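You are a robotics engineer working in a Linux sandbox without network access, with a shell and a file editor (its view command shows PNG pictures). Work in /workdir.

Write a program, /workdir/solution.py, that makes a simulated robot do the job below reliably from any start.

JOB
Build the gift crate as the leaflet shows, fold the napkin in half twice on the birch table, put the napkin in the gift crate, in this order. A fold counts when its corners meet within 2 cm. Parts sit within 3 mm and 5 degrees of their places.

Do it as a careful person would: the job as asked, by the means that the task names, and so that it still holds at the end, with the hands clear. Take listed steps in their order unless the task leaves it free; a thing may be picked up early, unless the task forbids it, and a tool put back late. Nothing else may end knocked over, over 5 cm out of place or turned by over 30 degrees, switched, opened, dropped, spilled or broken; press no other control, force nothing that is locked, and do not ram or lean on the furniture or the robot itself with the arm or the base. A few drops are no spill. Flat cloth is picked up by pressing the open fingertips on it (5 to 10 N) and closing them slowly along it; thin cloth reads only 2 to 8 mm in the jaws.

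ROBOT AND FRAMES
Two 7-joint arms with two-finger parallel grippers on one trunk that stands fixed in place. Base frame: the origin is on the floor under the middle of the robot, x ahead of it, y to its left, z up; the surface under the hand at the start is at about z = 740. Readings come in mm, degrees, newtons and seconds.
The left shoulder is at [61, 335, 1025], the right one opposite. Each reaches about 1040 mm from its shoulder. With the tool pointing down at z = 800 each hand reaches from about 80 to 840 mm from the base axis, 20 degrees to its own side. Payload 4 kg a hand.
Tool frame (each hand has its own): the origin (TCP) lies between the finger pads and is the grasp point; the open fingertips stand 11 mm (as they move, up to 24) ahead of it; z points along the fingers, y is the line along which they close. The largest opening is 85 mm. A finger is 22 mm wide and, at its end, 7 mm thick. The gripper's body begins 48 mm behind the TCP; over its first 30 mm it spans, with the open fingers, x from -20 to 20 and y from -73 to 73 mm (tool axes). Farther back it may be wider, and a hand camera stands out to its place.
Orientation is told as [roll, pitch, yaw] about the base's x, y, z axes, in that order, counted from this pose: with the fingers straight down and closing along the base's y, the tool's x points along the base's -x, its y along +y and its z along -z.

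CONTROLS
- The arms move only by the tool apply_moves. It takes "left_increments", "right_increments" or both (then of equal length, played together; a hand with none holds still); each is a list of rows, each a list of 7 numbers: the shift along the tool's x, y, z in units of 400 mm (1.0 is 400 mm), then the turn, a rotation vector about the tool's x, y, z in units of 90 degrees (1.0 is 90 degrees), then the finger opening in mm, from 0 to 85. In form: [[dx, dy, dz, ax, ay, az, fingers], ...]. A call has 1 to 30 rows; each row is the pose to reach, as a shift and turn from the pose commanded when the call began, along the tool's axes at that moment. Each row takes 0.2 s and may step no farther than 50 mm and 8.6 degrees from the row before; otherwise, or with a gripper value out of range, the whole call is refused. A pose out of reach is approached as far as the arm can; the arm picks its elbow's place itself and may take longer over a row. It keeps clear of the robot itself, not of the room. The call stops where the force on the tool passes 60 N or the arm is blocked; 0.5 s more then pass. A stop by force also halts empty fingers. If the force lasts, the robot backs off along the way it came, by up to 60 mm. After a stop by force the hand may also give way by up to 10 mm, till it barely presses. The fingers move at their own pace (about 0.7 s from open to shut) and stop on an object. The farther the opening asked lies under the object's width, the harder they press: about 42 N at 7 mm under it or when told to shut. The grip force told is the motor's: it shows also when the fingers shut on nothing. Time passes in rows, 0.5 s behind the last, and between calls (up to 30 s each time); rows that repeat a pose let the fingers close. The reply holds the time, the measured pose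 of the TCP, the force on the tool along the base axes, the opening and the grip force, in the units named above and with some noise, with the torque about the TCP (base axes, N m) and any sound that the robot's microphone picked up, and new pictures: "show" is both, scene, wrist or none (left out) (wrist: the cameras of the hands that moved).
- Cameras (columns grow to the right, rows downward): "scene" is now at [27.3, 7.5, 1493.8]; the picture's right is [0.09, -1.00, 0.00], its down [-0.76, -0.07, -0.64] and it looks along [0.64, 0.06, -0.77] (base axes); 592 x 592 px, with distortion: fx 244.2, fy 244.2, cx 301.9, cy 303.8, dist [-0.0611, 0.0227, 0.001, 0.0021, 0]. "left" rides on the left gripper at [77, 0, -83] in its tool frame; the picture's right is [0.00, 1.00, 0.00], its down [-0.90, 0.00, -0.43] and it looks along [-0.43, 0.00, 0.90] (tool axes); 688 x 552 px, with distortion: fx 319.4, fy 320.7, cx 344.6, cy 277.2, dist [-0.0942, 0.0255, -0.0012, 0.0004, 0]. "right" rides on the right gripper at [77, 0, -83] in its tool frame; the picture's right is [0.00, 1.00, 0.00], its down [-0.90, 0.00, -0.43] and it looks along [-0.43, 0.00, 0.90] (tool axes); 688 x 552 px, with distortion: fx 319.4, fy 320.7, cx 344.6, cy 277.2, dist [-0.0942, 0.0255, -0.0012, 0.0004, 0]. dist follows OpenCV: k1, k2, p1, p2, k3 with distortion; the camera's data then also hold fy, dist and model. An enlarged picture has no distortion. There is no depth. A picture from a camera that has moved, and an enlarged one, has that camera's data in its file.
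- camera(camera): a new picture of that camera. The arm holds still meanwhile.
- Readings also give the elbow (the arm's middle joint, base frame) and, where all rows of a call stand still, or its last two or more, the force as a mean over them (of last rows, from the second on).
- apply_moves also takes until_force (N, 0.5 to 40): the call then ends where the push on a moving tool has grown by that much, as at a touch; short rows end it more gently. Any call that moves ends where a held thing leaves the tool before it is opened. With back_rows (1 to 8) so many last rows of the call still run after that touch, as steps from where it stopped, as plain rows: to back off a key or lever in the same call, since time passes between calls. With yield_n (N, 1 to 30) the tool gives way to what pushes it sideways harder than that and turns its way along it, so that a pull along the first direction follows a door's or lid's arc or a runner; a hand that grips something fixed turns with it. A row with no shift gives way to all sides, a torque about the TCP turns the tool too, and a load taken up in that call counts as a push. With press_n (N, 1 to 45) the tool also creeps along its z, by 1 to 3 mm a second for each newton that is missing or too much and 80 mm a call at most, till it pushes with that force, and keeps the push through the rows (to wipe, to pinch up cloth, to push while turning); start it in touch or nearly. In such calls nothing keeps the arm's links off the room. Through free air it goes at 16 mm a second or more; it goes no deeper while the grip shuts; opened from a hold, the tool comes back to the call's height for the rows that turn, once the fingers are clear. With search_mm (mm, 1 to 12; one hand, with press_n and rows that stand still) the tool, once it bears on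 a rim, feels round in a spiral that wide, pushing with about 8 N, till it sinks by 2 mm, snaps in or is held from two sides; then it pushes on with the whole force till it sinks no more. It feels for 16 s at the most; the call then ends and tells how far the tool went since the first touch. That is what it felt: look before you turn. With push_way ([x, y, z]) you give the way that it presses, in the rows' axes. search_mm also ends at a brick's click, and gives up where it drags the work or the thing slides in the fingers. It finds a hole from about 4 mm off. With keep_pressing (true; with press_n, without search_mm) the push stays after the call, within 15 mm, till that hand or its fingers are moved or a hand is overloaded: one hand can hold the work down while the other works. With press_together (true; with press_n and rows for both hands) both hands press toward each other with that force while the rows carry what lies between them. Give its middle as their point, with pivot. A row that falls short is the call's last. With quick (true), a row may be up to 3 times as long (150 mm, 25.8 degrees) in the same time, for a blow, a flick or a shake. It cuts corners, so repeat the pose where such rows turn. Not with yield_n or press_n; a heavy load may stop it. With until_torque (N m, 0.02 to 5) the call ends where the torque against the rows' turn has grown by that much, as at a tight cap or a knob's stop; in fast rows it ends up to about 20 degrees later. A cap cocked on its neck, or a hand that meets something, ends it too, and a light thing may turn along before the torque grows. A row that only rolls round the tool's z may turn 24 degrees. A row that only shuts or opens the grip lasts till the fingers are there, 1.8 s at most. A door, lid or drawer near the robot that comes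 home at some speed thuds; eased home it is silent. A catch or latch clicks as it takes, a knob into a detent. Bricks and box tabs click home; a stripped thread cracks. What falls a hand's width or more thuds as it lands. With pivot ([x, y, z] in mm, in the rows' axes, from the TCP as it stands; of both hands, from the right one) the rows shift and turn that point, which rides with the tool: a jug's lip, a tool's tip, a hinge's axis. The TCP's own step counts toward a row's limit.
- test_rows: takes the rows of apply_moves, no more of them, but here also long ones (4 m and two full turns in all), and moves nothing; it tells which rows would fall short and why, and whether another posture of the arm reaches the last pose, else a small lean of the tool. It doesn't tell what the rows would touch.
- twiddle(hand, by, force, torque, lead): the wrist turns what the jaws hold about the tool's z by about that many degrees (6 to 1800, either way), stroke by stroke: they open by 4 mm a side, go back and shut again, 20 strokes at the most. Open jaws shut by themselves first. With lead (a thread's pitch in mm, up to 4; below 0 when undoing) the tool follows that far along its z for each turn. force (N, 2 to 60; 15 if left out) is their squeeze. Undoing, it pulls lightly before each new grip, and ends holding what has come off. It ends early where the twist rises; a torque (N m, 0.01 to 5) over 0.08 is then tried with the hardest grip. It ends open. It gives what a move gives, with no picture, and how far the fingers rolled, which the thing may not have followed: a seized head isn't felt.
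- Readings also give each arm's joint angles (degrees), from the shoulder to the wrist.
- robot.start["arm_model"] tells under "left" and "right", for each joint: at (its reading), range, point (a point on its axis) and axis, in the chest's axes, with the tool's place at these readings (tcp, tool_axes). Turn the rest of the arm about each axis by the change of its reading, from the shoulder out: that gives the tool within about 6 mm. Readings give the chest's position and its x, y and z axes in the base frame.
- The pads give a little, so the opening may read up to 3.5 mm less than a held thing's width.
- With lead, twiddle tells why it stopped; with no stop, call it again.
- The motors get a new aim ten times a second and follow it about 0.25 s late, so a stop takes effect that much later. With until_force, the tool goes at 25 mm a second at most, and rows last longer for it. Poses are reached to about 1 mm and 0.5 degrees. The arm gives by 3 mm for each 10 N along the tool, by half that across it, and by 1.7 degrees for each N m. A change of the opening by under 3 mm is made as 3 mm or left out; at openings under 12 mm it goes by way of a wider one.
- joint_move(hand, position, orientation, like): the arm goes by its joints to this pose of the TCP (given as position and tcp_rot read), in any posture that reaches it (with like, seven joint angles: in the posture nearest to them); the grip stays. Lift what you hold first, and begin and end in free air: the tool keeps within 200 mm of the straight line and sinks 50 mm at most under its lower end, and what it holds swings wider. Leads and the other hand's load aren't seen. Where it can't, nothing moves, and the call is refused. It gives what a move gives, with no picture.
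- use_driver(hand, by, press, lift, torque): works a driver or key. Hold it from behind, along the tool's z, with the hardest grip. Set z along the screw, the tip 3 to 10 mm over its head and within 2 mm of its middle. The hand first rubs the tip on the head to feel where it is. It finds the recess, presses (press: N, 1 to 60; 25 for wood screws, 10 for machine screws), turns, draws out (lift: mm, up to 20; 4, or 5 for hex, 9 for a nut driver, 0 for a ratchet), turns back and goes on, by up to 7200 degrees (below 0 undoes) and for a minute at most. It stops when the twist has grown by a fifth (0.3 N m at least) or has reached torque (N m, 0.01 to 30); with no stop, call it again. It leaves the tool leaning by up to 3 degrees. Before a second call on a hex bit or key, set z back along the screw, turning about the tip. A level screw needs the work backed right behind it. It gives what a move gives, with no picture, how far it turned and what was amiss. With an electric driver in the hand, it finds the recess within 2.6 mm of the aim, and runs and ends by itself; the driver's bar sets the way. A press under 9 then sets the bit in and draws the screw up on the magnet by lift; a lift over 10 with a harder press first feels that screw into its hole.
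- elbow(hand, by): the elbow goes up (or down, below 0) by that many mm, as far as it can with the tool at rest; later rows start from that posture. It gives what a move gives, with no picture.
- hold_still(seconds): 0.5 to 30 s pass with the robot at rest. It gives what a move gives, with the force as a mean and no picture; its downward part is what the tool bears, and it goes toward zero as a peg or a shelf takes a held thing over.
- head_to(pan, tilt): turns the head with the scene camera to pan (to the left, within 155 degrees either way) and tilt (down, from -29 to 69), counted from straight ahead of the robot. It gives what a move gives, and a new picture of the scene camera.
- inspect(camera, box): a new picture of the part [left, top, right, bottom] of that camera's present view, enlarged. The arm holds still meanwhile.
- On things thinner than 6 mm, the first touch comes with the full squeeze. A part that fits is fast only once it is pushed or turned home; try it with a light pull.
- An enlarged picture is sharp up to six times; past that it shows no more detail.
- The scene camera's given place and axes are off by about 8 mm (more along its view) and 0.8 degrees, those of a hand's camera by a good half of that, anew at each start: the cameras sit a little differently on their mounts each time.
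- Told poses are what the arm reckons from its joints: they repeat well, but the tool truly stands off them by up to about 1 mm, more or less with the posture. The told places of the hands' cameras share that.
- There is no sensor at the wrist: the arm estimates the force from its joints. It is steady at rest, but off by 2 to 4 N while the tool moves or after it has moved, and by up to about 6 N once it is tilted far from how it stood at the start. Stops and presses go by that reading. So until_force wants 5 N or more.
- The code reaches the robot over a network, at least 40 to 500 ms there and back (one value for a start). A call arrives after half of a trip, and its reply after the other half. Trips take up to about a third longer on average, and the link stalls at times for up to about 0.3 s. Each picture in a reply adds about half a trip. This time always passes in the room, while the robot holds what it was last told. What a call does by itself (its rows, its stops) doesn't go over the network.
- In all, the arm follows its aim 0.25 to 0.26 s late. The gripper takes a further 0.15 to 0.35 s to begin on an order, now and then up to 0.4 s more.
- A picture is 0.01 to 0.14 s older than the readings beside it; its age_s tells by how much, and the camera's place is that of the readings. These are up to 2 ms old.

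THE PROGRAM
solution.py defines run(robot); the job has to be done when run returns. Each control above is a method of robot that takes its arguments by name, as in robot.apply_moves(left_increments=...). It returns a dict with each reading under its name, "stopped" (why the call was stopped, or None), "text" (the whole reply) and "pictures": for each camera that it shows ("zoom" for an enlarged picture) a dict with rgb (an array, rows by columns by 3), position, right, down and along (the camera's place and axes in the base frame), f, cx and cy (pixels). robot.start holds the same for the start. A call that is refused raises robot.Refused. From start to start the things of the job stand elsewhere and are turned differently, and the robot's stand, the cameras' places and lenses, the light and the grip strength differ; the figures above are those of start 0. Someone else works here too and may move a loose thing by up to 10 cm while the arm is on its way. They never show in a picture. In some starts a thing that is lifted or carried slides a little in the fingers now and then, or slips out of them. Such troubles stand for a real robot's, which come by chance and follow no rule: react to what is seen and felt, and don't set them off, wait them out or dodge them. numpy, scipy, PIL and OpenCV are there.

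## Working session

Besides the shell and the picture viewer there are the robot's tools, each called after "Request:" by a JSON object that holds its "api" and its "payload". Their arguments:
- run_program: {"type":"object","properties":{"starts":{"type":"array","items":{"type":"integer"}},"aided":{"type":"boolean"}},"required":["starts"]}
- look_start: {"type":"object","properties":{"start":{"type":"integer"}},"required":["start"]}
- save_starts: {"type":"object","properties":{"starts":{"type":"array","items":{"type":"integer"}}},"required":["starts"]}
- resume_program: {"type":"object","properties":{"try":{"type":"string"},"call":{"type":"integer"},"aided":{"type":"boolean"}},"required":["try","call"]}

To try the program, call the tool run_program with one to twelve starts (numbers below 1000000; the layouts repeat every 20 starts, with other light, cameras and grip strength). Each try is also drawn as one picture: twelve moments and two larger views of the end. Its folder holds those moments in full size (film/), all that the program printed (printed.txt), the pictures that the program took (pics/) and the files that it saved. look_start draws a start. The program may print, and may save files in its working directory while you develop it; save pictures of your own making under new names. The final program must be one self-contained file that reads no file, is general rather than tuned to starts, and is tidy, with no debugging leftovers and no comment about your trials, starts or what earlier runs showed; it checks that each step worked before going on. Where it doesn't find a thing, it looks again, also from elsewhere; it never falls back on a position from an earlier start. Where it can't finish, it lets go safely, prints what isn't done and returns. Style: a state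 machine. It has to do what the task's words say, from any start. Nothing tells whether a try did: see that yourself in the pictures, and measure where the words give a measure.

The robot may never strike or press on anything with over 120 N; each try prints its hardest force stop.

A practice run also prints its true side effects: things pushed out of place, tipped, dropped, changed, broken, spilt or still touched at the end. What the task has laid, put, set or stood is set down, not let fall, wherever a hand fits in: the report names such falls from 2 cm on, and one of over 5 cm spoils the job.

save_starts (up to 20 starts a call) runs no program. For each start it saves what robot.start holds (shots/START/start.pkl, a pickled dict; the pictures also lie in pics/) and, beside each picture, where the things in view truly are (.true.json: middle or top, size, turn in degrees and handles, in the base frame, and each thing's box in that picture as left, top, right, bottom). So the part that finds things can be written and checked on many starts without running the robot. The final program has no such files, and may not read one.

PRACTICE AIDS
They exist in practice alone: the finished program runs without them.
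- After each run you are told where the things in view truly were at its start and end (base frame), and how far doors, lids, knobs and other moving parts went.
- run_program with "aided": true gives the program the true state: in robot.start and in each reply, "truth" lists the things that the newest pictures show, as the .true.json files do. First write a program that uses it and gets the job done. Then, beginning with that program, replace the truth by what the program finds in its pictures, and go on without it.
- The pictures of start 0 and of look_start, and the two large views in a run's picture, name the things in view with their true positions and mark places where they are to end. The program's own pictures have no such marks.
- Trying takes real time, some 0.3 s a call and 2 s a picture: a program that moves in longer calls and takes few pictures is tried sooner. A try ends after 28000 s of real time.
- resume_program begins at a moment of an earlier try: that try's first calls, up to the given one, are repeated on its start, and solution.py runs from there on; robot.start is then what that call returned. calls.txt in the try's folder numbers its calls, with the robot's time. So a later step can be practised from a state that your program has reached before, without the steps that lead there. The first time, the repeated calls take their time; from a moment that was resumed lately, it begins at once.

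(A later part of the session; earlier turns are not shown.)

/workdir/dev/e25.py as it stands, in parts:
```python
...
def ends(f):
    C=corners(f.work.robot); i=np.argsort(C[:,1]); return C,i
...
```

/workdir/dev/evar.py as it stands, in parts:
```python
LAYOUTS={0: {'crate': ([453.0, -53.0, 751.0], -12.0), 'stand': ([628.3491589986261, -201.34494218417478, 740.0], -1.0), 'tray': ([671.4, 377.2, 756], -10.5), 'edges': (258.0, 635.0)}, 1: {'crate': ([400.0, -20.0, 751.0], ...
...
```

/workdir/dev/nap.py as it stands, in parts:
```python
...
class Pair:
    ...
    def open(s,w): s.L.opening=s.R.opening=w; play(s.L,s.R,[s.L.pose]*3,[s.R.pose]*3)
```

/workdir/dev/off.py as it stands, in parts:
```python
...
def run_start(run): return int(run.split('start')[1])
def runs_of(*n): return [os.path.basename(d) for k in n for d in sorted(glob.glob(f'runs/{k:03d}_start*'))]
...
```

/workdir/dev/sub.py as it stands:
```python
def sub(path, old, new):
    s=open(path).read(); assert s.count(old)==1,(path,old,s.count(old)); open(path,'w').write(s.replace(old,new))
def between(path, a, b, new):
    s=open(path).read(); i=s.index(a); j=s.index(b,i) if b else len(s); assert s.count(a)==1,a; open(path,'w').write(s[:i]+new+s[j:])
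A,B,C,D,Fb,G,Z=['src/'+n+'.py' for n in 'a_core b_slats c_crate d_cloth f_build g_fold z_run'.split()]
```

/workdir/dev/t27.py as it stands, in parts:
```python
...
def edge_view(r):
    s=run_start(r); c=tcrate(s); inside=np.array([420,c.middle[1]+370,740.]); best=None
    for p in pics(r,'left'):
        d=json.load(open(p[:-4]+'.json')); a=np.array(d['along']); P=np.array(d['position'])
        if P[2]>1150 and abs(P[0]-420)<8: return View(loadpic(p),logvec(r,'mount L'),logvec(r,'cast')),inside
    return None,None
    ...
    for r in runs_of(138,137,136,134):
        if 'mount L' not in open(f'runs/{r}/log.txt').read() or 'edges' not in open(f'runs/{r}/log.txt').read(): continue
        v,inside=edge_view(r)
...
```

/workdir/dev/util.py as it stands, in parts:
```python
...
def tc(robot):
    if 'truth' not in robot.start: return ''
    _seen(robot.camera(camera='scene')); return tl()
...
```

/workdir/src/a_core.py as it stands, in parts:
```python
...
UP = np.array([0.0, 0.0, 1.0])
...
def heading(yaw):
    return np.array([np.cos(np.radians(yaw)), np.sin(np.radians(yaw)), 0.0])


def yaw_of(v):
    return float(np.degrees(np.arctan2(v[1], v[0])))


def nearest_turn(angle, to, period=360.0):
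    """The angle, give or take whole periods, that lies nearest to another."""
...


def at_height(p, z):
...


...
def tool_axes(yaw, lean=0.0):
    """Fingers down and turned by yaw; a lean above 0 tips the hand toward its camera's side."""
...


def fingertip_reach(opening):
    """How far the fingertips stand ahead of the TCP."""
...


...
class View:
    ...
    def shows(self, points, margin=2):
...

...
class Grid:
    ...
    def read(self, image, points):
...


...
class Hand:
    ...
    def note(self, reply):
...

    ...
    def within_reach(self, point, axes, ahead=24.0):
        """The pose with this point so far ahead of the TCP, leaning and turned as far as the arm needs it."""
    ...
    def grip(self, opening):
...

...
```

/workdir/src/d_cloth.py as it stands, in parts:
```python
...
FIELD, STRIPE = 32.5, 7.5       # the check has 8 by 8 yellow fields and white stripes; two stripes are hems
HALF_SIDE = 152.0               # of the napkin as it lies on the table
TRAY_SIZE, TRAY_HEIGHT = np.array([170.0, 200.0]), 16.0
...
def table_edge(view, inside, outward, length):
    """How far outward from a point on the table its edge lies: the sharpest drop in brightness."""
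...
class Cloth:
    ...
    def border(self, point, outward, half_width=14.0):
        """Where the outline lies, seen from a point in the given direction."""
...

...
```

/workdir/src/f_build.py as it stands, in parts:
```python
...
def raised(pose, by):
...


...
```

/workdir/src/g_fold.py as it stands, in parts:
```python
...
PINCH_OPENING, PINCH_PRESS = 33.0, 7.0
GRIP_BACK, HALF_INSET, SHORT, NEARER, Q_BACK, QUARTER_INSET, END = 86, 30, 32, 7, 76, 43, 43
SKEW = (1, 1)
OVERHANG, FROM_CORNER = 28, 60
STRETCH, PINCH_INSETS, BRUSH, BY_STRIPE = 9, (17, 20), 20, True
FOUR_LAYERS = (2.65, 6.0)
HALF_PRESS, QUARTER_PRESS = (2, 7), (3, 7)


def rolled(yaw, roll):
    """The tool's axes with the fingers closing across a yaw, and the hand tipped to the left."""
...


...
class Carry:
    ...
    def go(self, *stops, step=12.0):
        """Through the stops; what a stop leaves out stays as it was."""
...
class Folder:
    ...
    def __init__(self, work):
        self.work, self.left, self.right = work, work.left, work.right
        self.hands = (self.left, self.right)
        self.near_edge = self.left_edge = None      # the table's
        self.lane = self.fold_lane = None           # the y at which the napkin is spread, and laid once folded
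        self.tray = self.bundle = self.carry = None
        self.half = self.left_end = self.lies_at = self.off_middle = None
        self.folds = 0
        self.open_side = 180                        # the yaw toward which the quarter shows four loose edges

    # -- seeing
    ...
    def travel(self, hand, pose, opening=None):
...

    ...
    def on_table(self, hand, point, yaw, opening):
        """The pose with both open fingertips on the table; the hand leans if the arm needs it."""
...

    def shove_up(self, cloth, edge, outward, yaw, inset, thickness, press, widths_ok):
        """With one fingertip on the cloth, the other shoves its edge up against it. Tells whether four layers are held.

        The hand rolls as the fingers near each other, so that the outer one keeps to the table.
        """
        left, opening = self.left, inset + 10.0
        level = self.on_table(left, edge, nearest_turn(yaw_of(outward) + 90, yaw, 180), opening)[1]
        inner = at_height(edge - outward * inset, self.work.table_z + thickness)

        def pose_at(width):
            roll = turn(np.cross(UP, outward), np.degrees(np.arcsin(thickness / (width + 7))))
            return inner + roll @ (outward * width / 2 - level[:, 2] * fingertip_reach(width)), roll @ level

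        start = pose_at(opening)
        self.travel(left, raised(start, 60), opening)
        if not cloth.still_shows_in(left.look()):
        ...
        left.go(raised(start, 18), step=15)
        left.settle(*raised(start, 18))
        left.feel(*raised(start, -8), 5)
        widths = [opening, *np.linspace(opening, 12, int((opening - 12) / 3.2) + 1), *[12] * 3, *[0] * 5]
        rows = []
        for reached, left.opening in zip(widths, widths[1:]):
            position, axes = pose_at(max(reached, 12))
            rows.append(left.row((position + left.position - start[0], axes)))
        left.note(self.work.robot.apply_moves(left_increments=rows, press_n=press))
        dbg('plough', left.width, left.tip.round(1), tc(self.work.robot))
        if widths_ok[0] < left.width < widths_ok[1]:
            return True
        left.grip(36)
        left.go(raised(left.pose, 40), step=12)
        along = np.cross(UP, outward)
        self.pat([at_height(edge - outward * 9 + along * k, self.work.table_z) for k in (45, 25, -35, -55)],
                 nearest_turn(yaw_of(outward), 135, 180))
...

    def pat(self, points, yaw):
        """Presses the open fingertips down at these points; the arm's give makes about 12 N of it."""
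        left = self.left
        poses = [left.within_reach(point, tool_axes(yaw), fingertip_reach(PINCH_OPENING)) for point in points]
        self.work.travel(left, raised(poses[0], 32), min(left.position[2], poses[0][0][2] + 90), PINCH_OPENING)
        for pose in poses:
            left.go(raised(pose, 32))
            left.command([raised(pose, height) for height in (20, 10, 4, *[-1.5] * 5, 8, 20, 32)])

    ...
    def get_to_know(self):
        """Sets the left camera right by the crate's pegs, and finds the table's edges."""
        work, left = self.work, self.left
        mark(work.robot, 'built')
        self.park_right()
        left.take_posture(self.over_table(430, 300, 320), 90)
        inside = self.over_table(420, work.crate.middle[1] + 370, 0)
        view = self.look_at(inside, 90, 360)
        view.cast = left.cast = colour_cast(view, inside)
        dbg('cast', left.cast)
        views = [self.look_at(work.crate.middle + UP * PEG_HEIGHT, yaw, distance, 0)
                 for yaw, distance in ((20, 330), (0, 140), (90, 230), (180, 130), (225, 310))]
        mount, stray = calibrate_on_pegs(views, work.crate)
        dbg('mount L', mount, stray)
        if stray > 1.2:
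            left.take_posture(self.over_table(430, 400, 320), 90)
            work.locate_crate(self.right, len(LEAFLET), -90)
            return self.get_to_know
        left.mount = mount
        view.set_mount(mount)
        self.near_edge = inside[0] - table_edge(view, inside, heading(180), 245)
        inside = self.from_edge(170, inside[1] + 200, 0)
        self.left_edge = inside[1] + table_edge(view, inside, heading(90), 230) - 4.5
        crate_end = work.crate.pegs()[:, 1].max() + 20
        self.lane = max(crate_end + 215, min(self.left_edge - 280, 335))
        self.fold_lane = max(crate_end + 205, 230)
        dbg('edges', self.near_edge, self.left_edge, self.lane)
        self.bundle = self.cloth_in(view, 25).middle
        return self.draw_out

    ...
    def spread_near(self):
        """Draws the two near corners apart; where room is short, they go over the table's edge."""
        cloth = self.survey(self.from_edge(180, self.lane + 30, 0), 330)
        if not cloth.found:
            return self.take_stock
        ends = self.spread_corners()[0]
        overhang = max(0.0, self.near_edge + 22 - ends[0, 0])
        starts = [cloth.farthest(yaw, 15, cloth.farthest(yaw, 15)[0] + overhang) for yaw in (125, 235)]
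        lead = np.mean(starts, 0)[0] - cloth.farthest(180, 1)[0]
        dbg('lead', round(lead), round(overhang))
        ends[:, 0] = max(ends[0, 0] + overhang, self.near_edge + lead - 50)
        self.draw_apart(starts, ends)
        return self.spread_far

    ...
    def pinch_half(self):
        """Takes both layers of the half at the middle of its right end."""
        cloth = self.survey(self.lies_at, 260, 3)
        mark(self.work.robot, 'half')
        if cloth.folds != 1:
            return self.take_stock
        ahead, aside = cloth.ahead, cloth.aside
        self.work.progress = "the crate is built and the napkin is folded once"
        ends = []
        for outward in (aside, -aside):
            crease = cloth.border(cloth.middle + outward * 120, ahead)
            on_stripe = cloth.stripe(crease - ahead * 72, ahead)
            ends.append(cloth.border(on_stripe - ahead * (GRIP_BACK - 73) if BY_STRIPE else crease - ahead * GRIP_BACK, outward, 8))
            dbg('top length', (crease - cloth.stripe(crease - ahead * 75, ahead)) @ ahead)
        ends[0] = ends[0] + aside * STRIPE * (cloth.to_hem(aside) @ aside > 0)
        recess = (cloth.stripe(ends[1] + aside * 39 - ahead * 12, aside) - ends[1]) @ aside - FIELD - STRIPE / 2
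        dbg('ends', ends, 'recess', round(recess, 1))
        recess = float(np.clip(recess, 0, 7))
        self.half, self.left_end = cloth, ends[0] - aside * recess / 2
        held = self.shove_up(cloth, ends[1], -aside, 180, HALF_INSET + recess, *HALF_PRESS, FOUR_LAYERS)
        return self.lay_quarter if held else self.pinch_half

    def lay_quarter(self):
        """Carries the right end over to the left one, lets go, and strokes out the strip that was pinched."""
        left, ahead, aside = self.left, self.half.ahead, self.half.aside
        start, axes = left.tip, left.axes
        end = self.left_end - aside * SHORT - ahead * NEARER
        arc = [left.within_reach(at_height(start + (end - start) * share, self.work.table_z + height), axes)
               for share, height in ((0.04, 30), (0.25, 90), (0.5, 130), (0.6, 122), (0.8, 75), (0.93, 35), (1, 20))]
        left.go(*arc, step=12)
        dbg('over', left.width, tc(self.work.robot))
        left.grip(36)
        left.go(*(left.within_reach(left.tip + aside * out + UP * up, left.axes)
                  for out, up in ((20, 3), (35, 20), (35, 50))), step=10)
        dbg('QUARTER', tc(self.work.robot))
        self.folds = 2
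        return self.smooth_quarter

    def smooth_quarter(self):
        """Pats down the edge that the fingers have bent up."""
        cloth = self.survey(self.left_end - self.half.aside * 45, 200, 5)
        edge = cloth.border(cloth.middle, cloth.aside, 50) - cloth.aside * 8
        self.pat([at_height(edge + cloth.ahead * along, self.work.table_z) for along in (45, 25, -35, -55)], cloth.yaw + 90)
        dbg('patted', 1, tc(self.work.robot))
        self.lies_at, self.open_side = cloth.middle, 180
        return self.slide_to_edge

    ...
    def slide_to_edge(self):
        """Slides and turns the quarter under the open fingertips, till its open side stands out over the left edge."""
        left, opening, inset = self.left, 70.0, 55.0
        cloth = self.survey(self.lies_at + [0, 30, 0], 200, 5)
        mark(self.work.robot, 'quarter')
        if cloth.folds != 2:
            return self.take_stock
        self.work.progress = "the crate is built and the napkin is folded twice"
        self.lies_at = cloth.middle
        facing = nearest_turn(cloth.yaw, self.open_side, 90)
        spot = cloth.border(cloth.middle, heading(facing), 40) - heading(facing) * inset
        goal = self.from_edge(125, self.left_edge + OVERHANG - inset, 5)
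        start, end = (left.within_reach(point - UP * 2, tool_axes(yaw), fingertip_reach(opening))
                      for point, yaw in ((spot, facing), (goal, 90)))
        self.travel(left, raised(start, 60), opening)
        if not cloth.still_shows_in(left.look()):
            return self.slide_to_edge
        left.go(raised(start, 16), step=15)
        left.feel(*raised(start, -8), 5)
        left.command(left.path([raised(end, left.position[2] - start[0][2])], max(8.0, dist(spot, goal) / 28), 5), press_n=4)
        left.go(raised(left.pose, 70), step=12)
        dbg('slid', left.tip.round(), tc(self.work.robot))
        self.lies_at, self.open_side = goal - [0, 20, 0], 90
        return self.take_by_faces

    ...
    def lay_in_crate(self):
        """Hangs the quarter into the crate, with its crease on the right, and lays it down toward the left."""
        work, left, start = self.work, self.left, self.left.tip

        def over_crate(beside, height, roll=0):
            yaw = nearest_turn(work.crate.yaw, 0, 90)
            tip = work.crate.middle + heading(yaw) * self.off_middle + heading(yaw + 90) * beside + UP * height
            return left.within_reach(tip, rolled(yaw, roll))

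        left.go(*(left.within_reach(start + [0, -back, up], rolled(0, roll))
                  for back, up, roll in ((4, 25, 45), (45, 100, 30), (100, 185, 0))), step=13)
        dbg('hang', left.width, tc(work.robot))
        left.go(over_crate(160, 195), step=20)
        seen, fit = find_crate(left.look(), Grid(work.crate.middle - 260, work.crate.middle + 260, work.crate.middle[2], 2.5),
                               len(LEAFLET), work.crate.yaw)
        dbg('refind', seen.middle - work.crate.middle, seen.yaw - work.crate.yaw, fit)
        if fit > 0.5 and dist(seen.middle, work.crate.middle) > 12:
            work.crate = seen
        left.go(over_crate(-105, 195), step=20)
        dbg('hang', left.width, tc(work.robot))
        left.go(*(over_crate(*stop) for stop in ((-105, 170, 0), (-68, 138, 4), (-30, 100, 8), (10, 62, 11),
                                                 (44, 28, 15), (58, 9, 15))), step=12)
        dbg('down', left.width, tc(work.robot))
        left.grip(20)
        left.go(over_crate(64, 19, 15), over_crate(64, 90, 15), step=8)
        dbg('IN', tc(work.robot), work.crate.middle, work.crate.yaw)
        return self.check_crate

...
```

View /workdir/v/a.png

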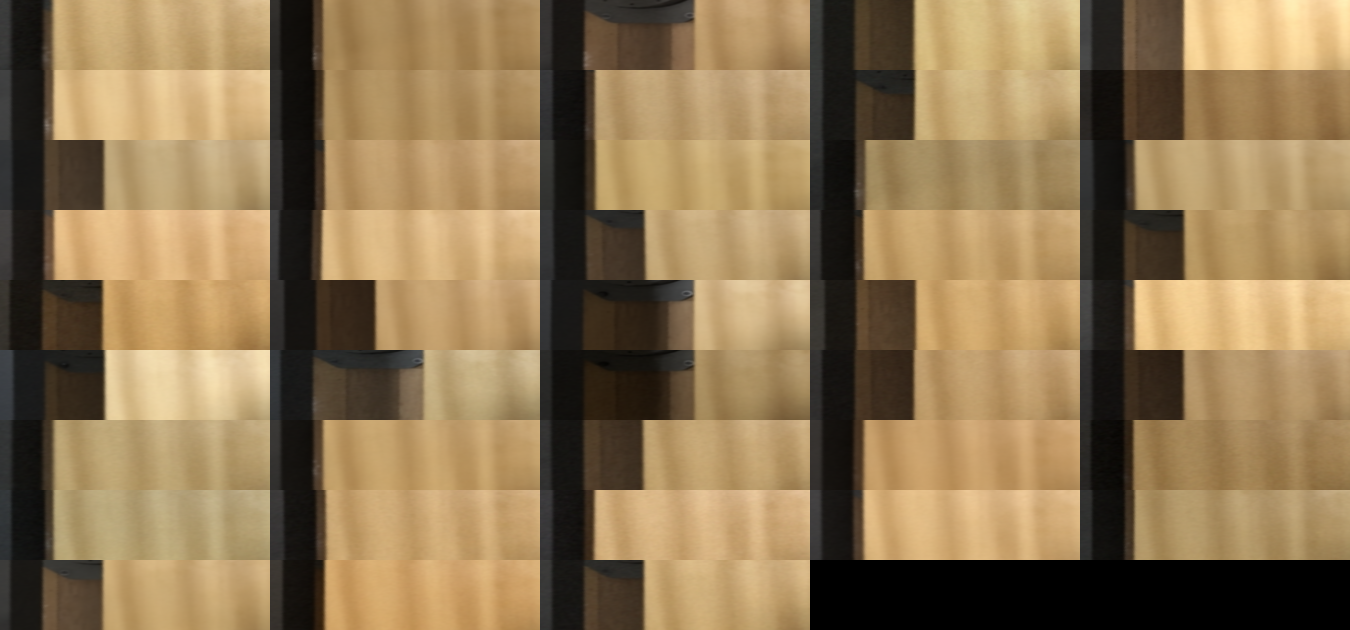

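```bash
cd /workdir; python3 - <<'F'
exec(open('dev/sub.py').read())
between(D,'def table_edge','class Tray','''def table_edge(view, inside, outward, length):
    """How far outward from a point on the table its edge lies: the first step in colour that is sharper than grain."""
    steps = np.arange(0, length, 1.0)
    points = inside + steps[:, None, None] * outward + np.arange(-70, 70, 4.0)[:, None] * np.cross(UP, outward)
    colours = view.colours(points)
    change = np.median((colours[:-6] - colours[6:]) * view.shows(points[6:])[..., None], 1)
    sharpness = np.linalg.norm(ndimage.gaussian_filter1d(change, 1.5, axis=0), axis=1) / np.linalg.norm(colours[0].mean(0))
    first = np.argmax(sharpness >= min(0.15, sharpness.max()))
    dbg('edge step', round(sharpness[first:first + 9].max(), 2), round(sharpness[:max(1, first - 6)].max(), 2))
    return float(steps[first + np.argmax(sharpness[first:first + 9])] + 3)


''')
F
cat > dev/t28.py <<'F'
__name__='x'
exec(open('dev/t27.py').read())
OUT=[]
def dbg(*a): OUT.append(a[1:])
res=[]
for r in runs_of(138,137,136,134,122):
    t=open(f'runs/{r}/log.txt').read()
    if 'mount L' not in t or 'edges' not in t: continue
    v,inside=edge_view(r)
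    if v is None: continue
    e=LAYOUTS[run_start(r)%20]['edges']
    n=inside[0]-table_edge(v,inside,heading(180),245); i2=np.array([n+170,inside[1]+200,740]); l=i2[1]+table_edge(v,i2,heading(90),230)-4.5
    res.append([n-e[0],l-e[1],*OUT[-2],*OUT[-1]])
res=np.array(res); print(len(res),res.min(0),res.max(0),np.sort(res[:,2])[:5],np.sort(res[:,4])[:5])
F
python3 dev/t28.py
```

```text
51 [-7.   -5.5   0.26  0.06  0.13  0.01] [-2.    5.5   0.71  0.08  0.32  0.04] [0.26 0.32 0.33 0.35 0.38] [0.13 0.15 0.15 0.16 0.16]
```

```bash
cd /workdir; python3 - <<'F'
exec(open('dev/sub.py').read())
sub(D,'def table_edge(view, inside, outward, length):','def table_edge(view, inside, outward, length, grain):')
sub(D,'the first step in colour that is sharper than grain.','the first step in colour sharper than its grain.')
sub(D,'min(0.15, sharpness.max())','min(grain, sharpness.max())')
sub(G,'heading(180), 245)','heading(180), 245, 0.15)')
sub(G,'heading(90), 230)','heading(90), 230, 0.08)')
# shove
between(G,'''    def shove_up(self''','''        level = self.on_table''' if False else '''        inner = at_height''','''    def shove_up(self, cloth, edge, outward, inset):
        """With one fingertip on the cloth, the other shoves its edge up against it. Tells whether they were there.

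        The hand rolls as the fingers near each other, so that the outer one keeps to the table.
        """
        left, opening, thickness = self.left, inset + 10.0, 2.0
        level = self.on_table(left, edge, nearest_turn(yaw_of(outward) + 90, 180, 180), opening)[1]
''')
between(G,'''        left.note(self.work.robot.apply_moves(left_increments=rows, press_n=press))''','''    def pat(self''','''        left.note(self.work.robot.apply_moves(left_increments=rows, press_n=PINCH_PRESS))
        dbg('plough', left.width, left.tip.round(1), tc(self.work.robot))
        return True

''')
between(G,'''        recess = float(np.clip(recess, 0, 7))''','''    def lay_quarter''','''        self.half, self.left_end = cloth, ends[0]
        if not self.shove_up(cloth, ends[1], -aside, self.inset + float(np.clip(recess, 0, 7)) / 2):
            return self.pinch_half
        if FOUR_LAYERS[0] < left.width < FOUR_LAYERS[1]:
            return self.lay_quarter
        self.inset = float(np.clip(self.inset + (2 if left.width < FOUR_LAYERS[1] else -2.5), 25, 34))
        left.grip(36)
        left.go(raised(left.pose, 40), step=12)
        self.pat(ends[1] + aside * 9, -ahead)
        dbg('plough undone', tc(self.work.robot))
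        return self.pinch_half

''')
between(G,'''    def pat(self''','''        self.work.travel(left, raised(poses[0], 32)''','''    def pat(self, middle, along):
        """Presses the open fingertips down along an edge of the cloth; the arm's give makes about 12 N of it."""
        left, axes = self.left, tool_axes(nearest_turn(yaw_of(along) + 90, 135, 180))
        poses = [left.within_reach(at_height(middle + along * offset, self.work.table_z), axes, fingertip_reach(PINCH_OPENING))
                 for offset in (45, 25, -35, -55)]
''')
sub(G,'''        edge = cloth.border(cloth.middle, cloth.aside, 50) - cloth.aside * 8
        self.pat([at_height(edge + cloth.ahead * along, self.work.table_z) for along in (45, 25, -35, -55)], cloth.yaw + 90)
''','''        self.pat(cloth.border(cloth.middle, cloth.aside, 50) - cloth.aside * 8, cloth.ahead)
''')
sub(G,"self.pat(ends[1] + aside * 9, -ahead)","self.pat(ends[1] + aside * 9, ahead)")
sub(G,'''        ahead, aside = cloth.ahead, cloth.aside
        self.work.progress''','''        left, ahead, aside = self.left, cloth.ahead, cloth.aside
        self.work.progress''')
sub(G,"aside * SHORT - ahead * NEARER","aside * (self.inset + SHORT) - ahead * NEARER")
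sub(G,"GRIP_BACK, HALF_INSET, SHORT, NEARER, Q_BACK, QUARTER_INSET, END = 86, 30, 32, 7, 76, 43, 43","SHORT, NEARER, FLIP = 6, 7, 1")
sub(G,"HALF_PRESS, QUARTER_PRESS = (2, 7), (3, 7)\n","")
sub(G,"ends.append(cloth.border(on_stripe - ahead * (GRIP_BACK - 73) if BY_STRIPE else crease - ahead * GRIP_BACK, outward, 8))","ends.append(cloth.border(on_stripe - ahead * 13, outward, 8))")
sub(G,"STRETCH, PINCH_INSETS, BRUSH, BY_STRIPE = 9, (17, 20), 20, True","STRETCH, PINCH_INSETS, BRUSH = 9, (17, 20), 20")
sub(G,'''        self.folds = 0
''','''        self.folds = 0
        self.inset = 30.0                           # how far inside the half's end a fingertip holds it
''')
# overhang by the crease
sub(G,'''        if cloth.folds != 2:
            return self.take_stock
''','''        if not cloth.found or (self.open_side == 180 and cloth.folds != 2):
            return self.take_stock
''')
sub(G,"spot = cloth.border(cloth.middle, heading(facing), 40) - heading(facing) * inset","spot = cloth.border(cloth.middle, -heading(facing), 40) + heading(facing) * (QUARTER_SIDE - inset)")
sub(G,'''        self.lies_at = cloth.middle
        overhang = cloth.border(cloth.middle, cloth.aside, 40)[1] - self.left_edge
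''','''        if not cloth.found:
            return self.take_stock
        self.lies_at = cloth.middle
        overhang = cloth.border(cloth.middle, -cloth.aside, 40)[1] + QUARTER_SIDE - self.left_edge
''')
sub(D,"HALF_SIDE = 152.0               # of the napkin as it lies on the table","QUARTER_SIDE = 149.0            # of the napkin when folded twice, without its hems")
sub(G,'''        def over_crate(beside, height, roll=0):
            yaw = nearest_turn(work.crate.yaw, 0, 90)
            tip = work.crate.middle + heading(yaw) * self.off_middle + heading(yaw + 90) * beside + UP * height
            return left.within_reach(tip, rolled(yaw, roll))
''','''        def over_crate(beside, height, roll=0, flip=None):
            yaw, flip = nearest_turn(work.crate.yaw, 0, 90), FLIP if flip is None else flip
            tip = work.crate.middle + heading(yaw) * self.off_middle * (1 - 2 * flip) + heading(yaw + 90) * beside + UP * height
            return left.within_reach(tip, rolled(yaw + 180 * flip, roll * (1 - 2 * flip)))
''')
sub(G,'''        left.go(over_crate(160, 195), step=20)
''','''        left.go(over_crate(260, 195, flip=0), step=20)
        left.go(over_crate(160, 195), step=20)
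''')
F
grep -n "HALF_SIDE" src/*.py; sed -n '/def shove_up/,/def withdraw/p' src/g_fold.py
cat > dev/e71.py <<'F'
_cal=calibrate_on_pegs
def calibrate_on_pegs(views,crate): return _cal(views,crate)[0],0.0
F
bash dev/fold "$(cat keep/calib_pegs.py dev/e71.py)
ORDER=list(range(20)); VARS=[dict(FLIP=1,FROM_CORNER=56),dict(FLIP=0,FROM_CORNER=70),dict(FLIP=1,FROM_CORNER=66)]"
```

```text
    def shove_up(self, cloth, edge, outward, inset):
        """With one fingertip on the cloth, the other shoves its edge up against it. Tells whether they were there.

        The hand rolls as the fingers near each other, so that the outer one keeps to the table.
        """
        left, opening, thickness = self.left, inset + 10.0, 2.0
        level = self.on_table(left, edge, nearest_turn(yaw_of(outward) + 90, 180, 180), opening)[1]
        inner = at_height(edge - outward * inset, self.work.table_z + thickness)

        def pose_at(width):
            roll = turn(np.cross(UP, outward), np.degrees(np.arcsin(thickness / (width + 7))))
            return inner + roll @ (outward * width / 2 - level[:, 2] * fingertip_reach(width)), roll @ level

        start = pose_at(opening)
        self.travel(left, raised(start, 60), opening)
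        if not cloth.still_shows_in(left.look()):
            return False
        left.go(raised(start, 18), step=15)
        left.settle(*raised(start, 18))
        left.feel(*raised(start, -8), 5)
        widths = [opening, *np.linspace(opening, 12, int((opening - 12) / 3.2) + 1), *[12] * 3, *[0] * 5]
        rows = []
        for reached, left.opening in zip(widths, widths[1:]):
            position, axes = pose_at(max(reached, 12))
            rows.append(left.row((position + left.position - start[0], axes)))
        left.note(self.work.robot.apply_moves(left_increments=rows, press_n=PINCH_PRESS))
        dbg('plough', left.width, left.tip.round(1), tc(self.work.robot))
        return True

    def pat(self, middle, along):
        """Presses the open fingertips down along an edge of the cloth; the arm's give makes about 12 N of it."""
        left, axes = self.left, tool_axes(nearest_turn(yaw_of(along) + 90, 135, 180))
        poses = [left.within_reach(at_height(middle + along * offset, self.work.table_z), axes, fingertip_reach(PINCH_OPENING))
                 for offset in (45, 25, -35, -55)]
        self.work.travel(left, raised(poses[0], 32), min(left.position[2], poses[0][0][2] + 90), PINCH_OPENING)
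        for pose in poses:
            left.go(raised(pose, 32))
            left.command([raised(pose, height) for height in (20, 10, 4, *[-1.5] * 5, 8, 20, 32)])

    def withdraw(self):
```

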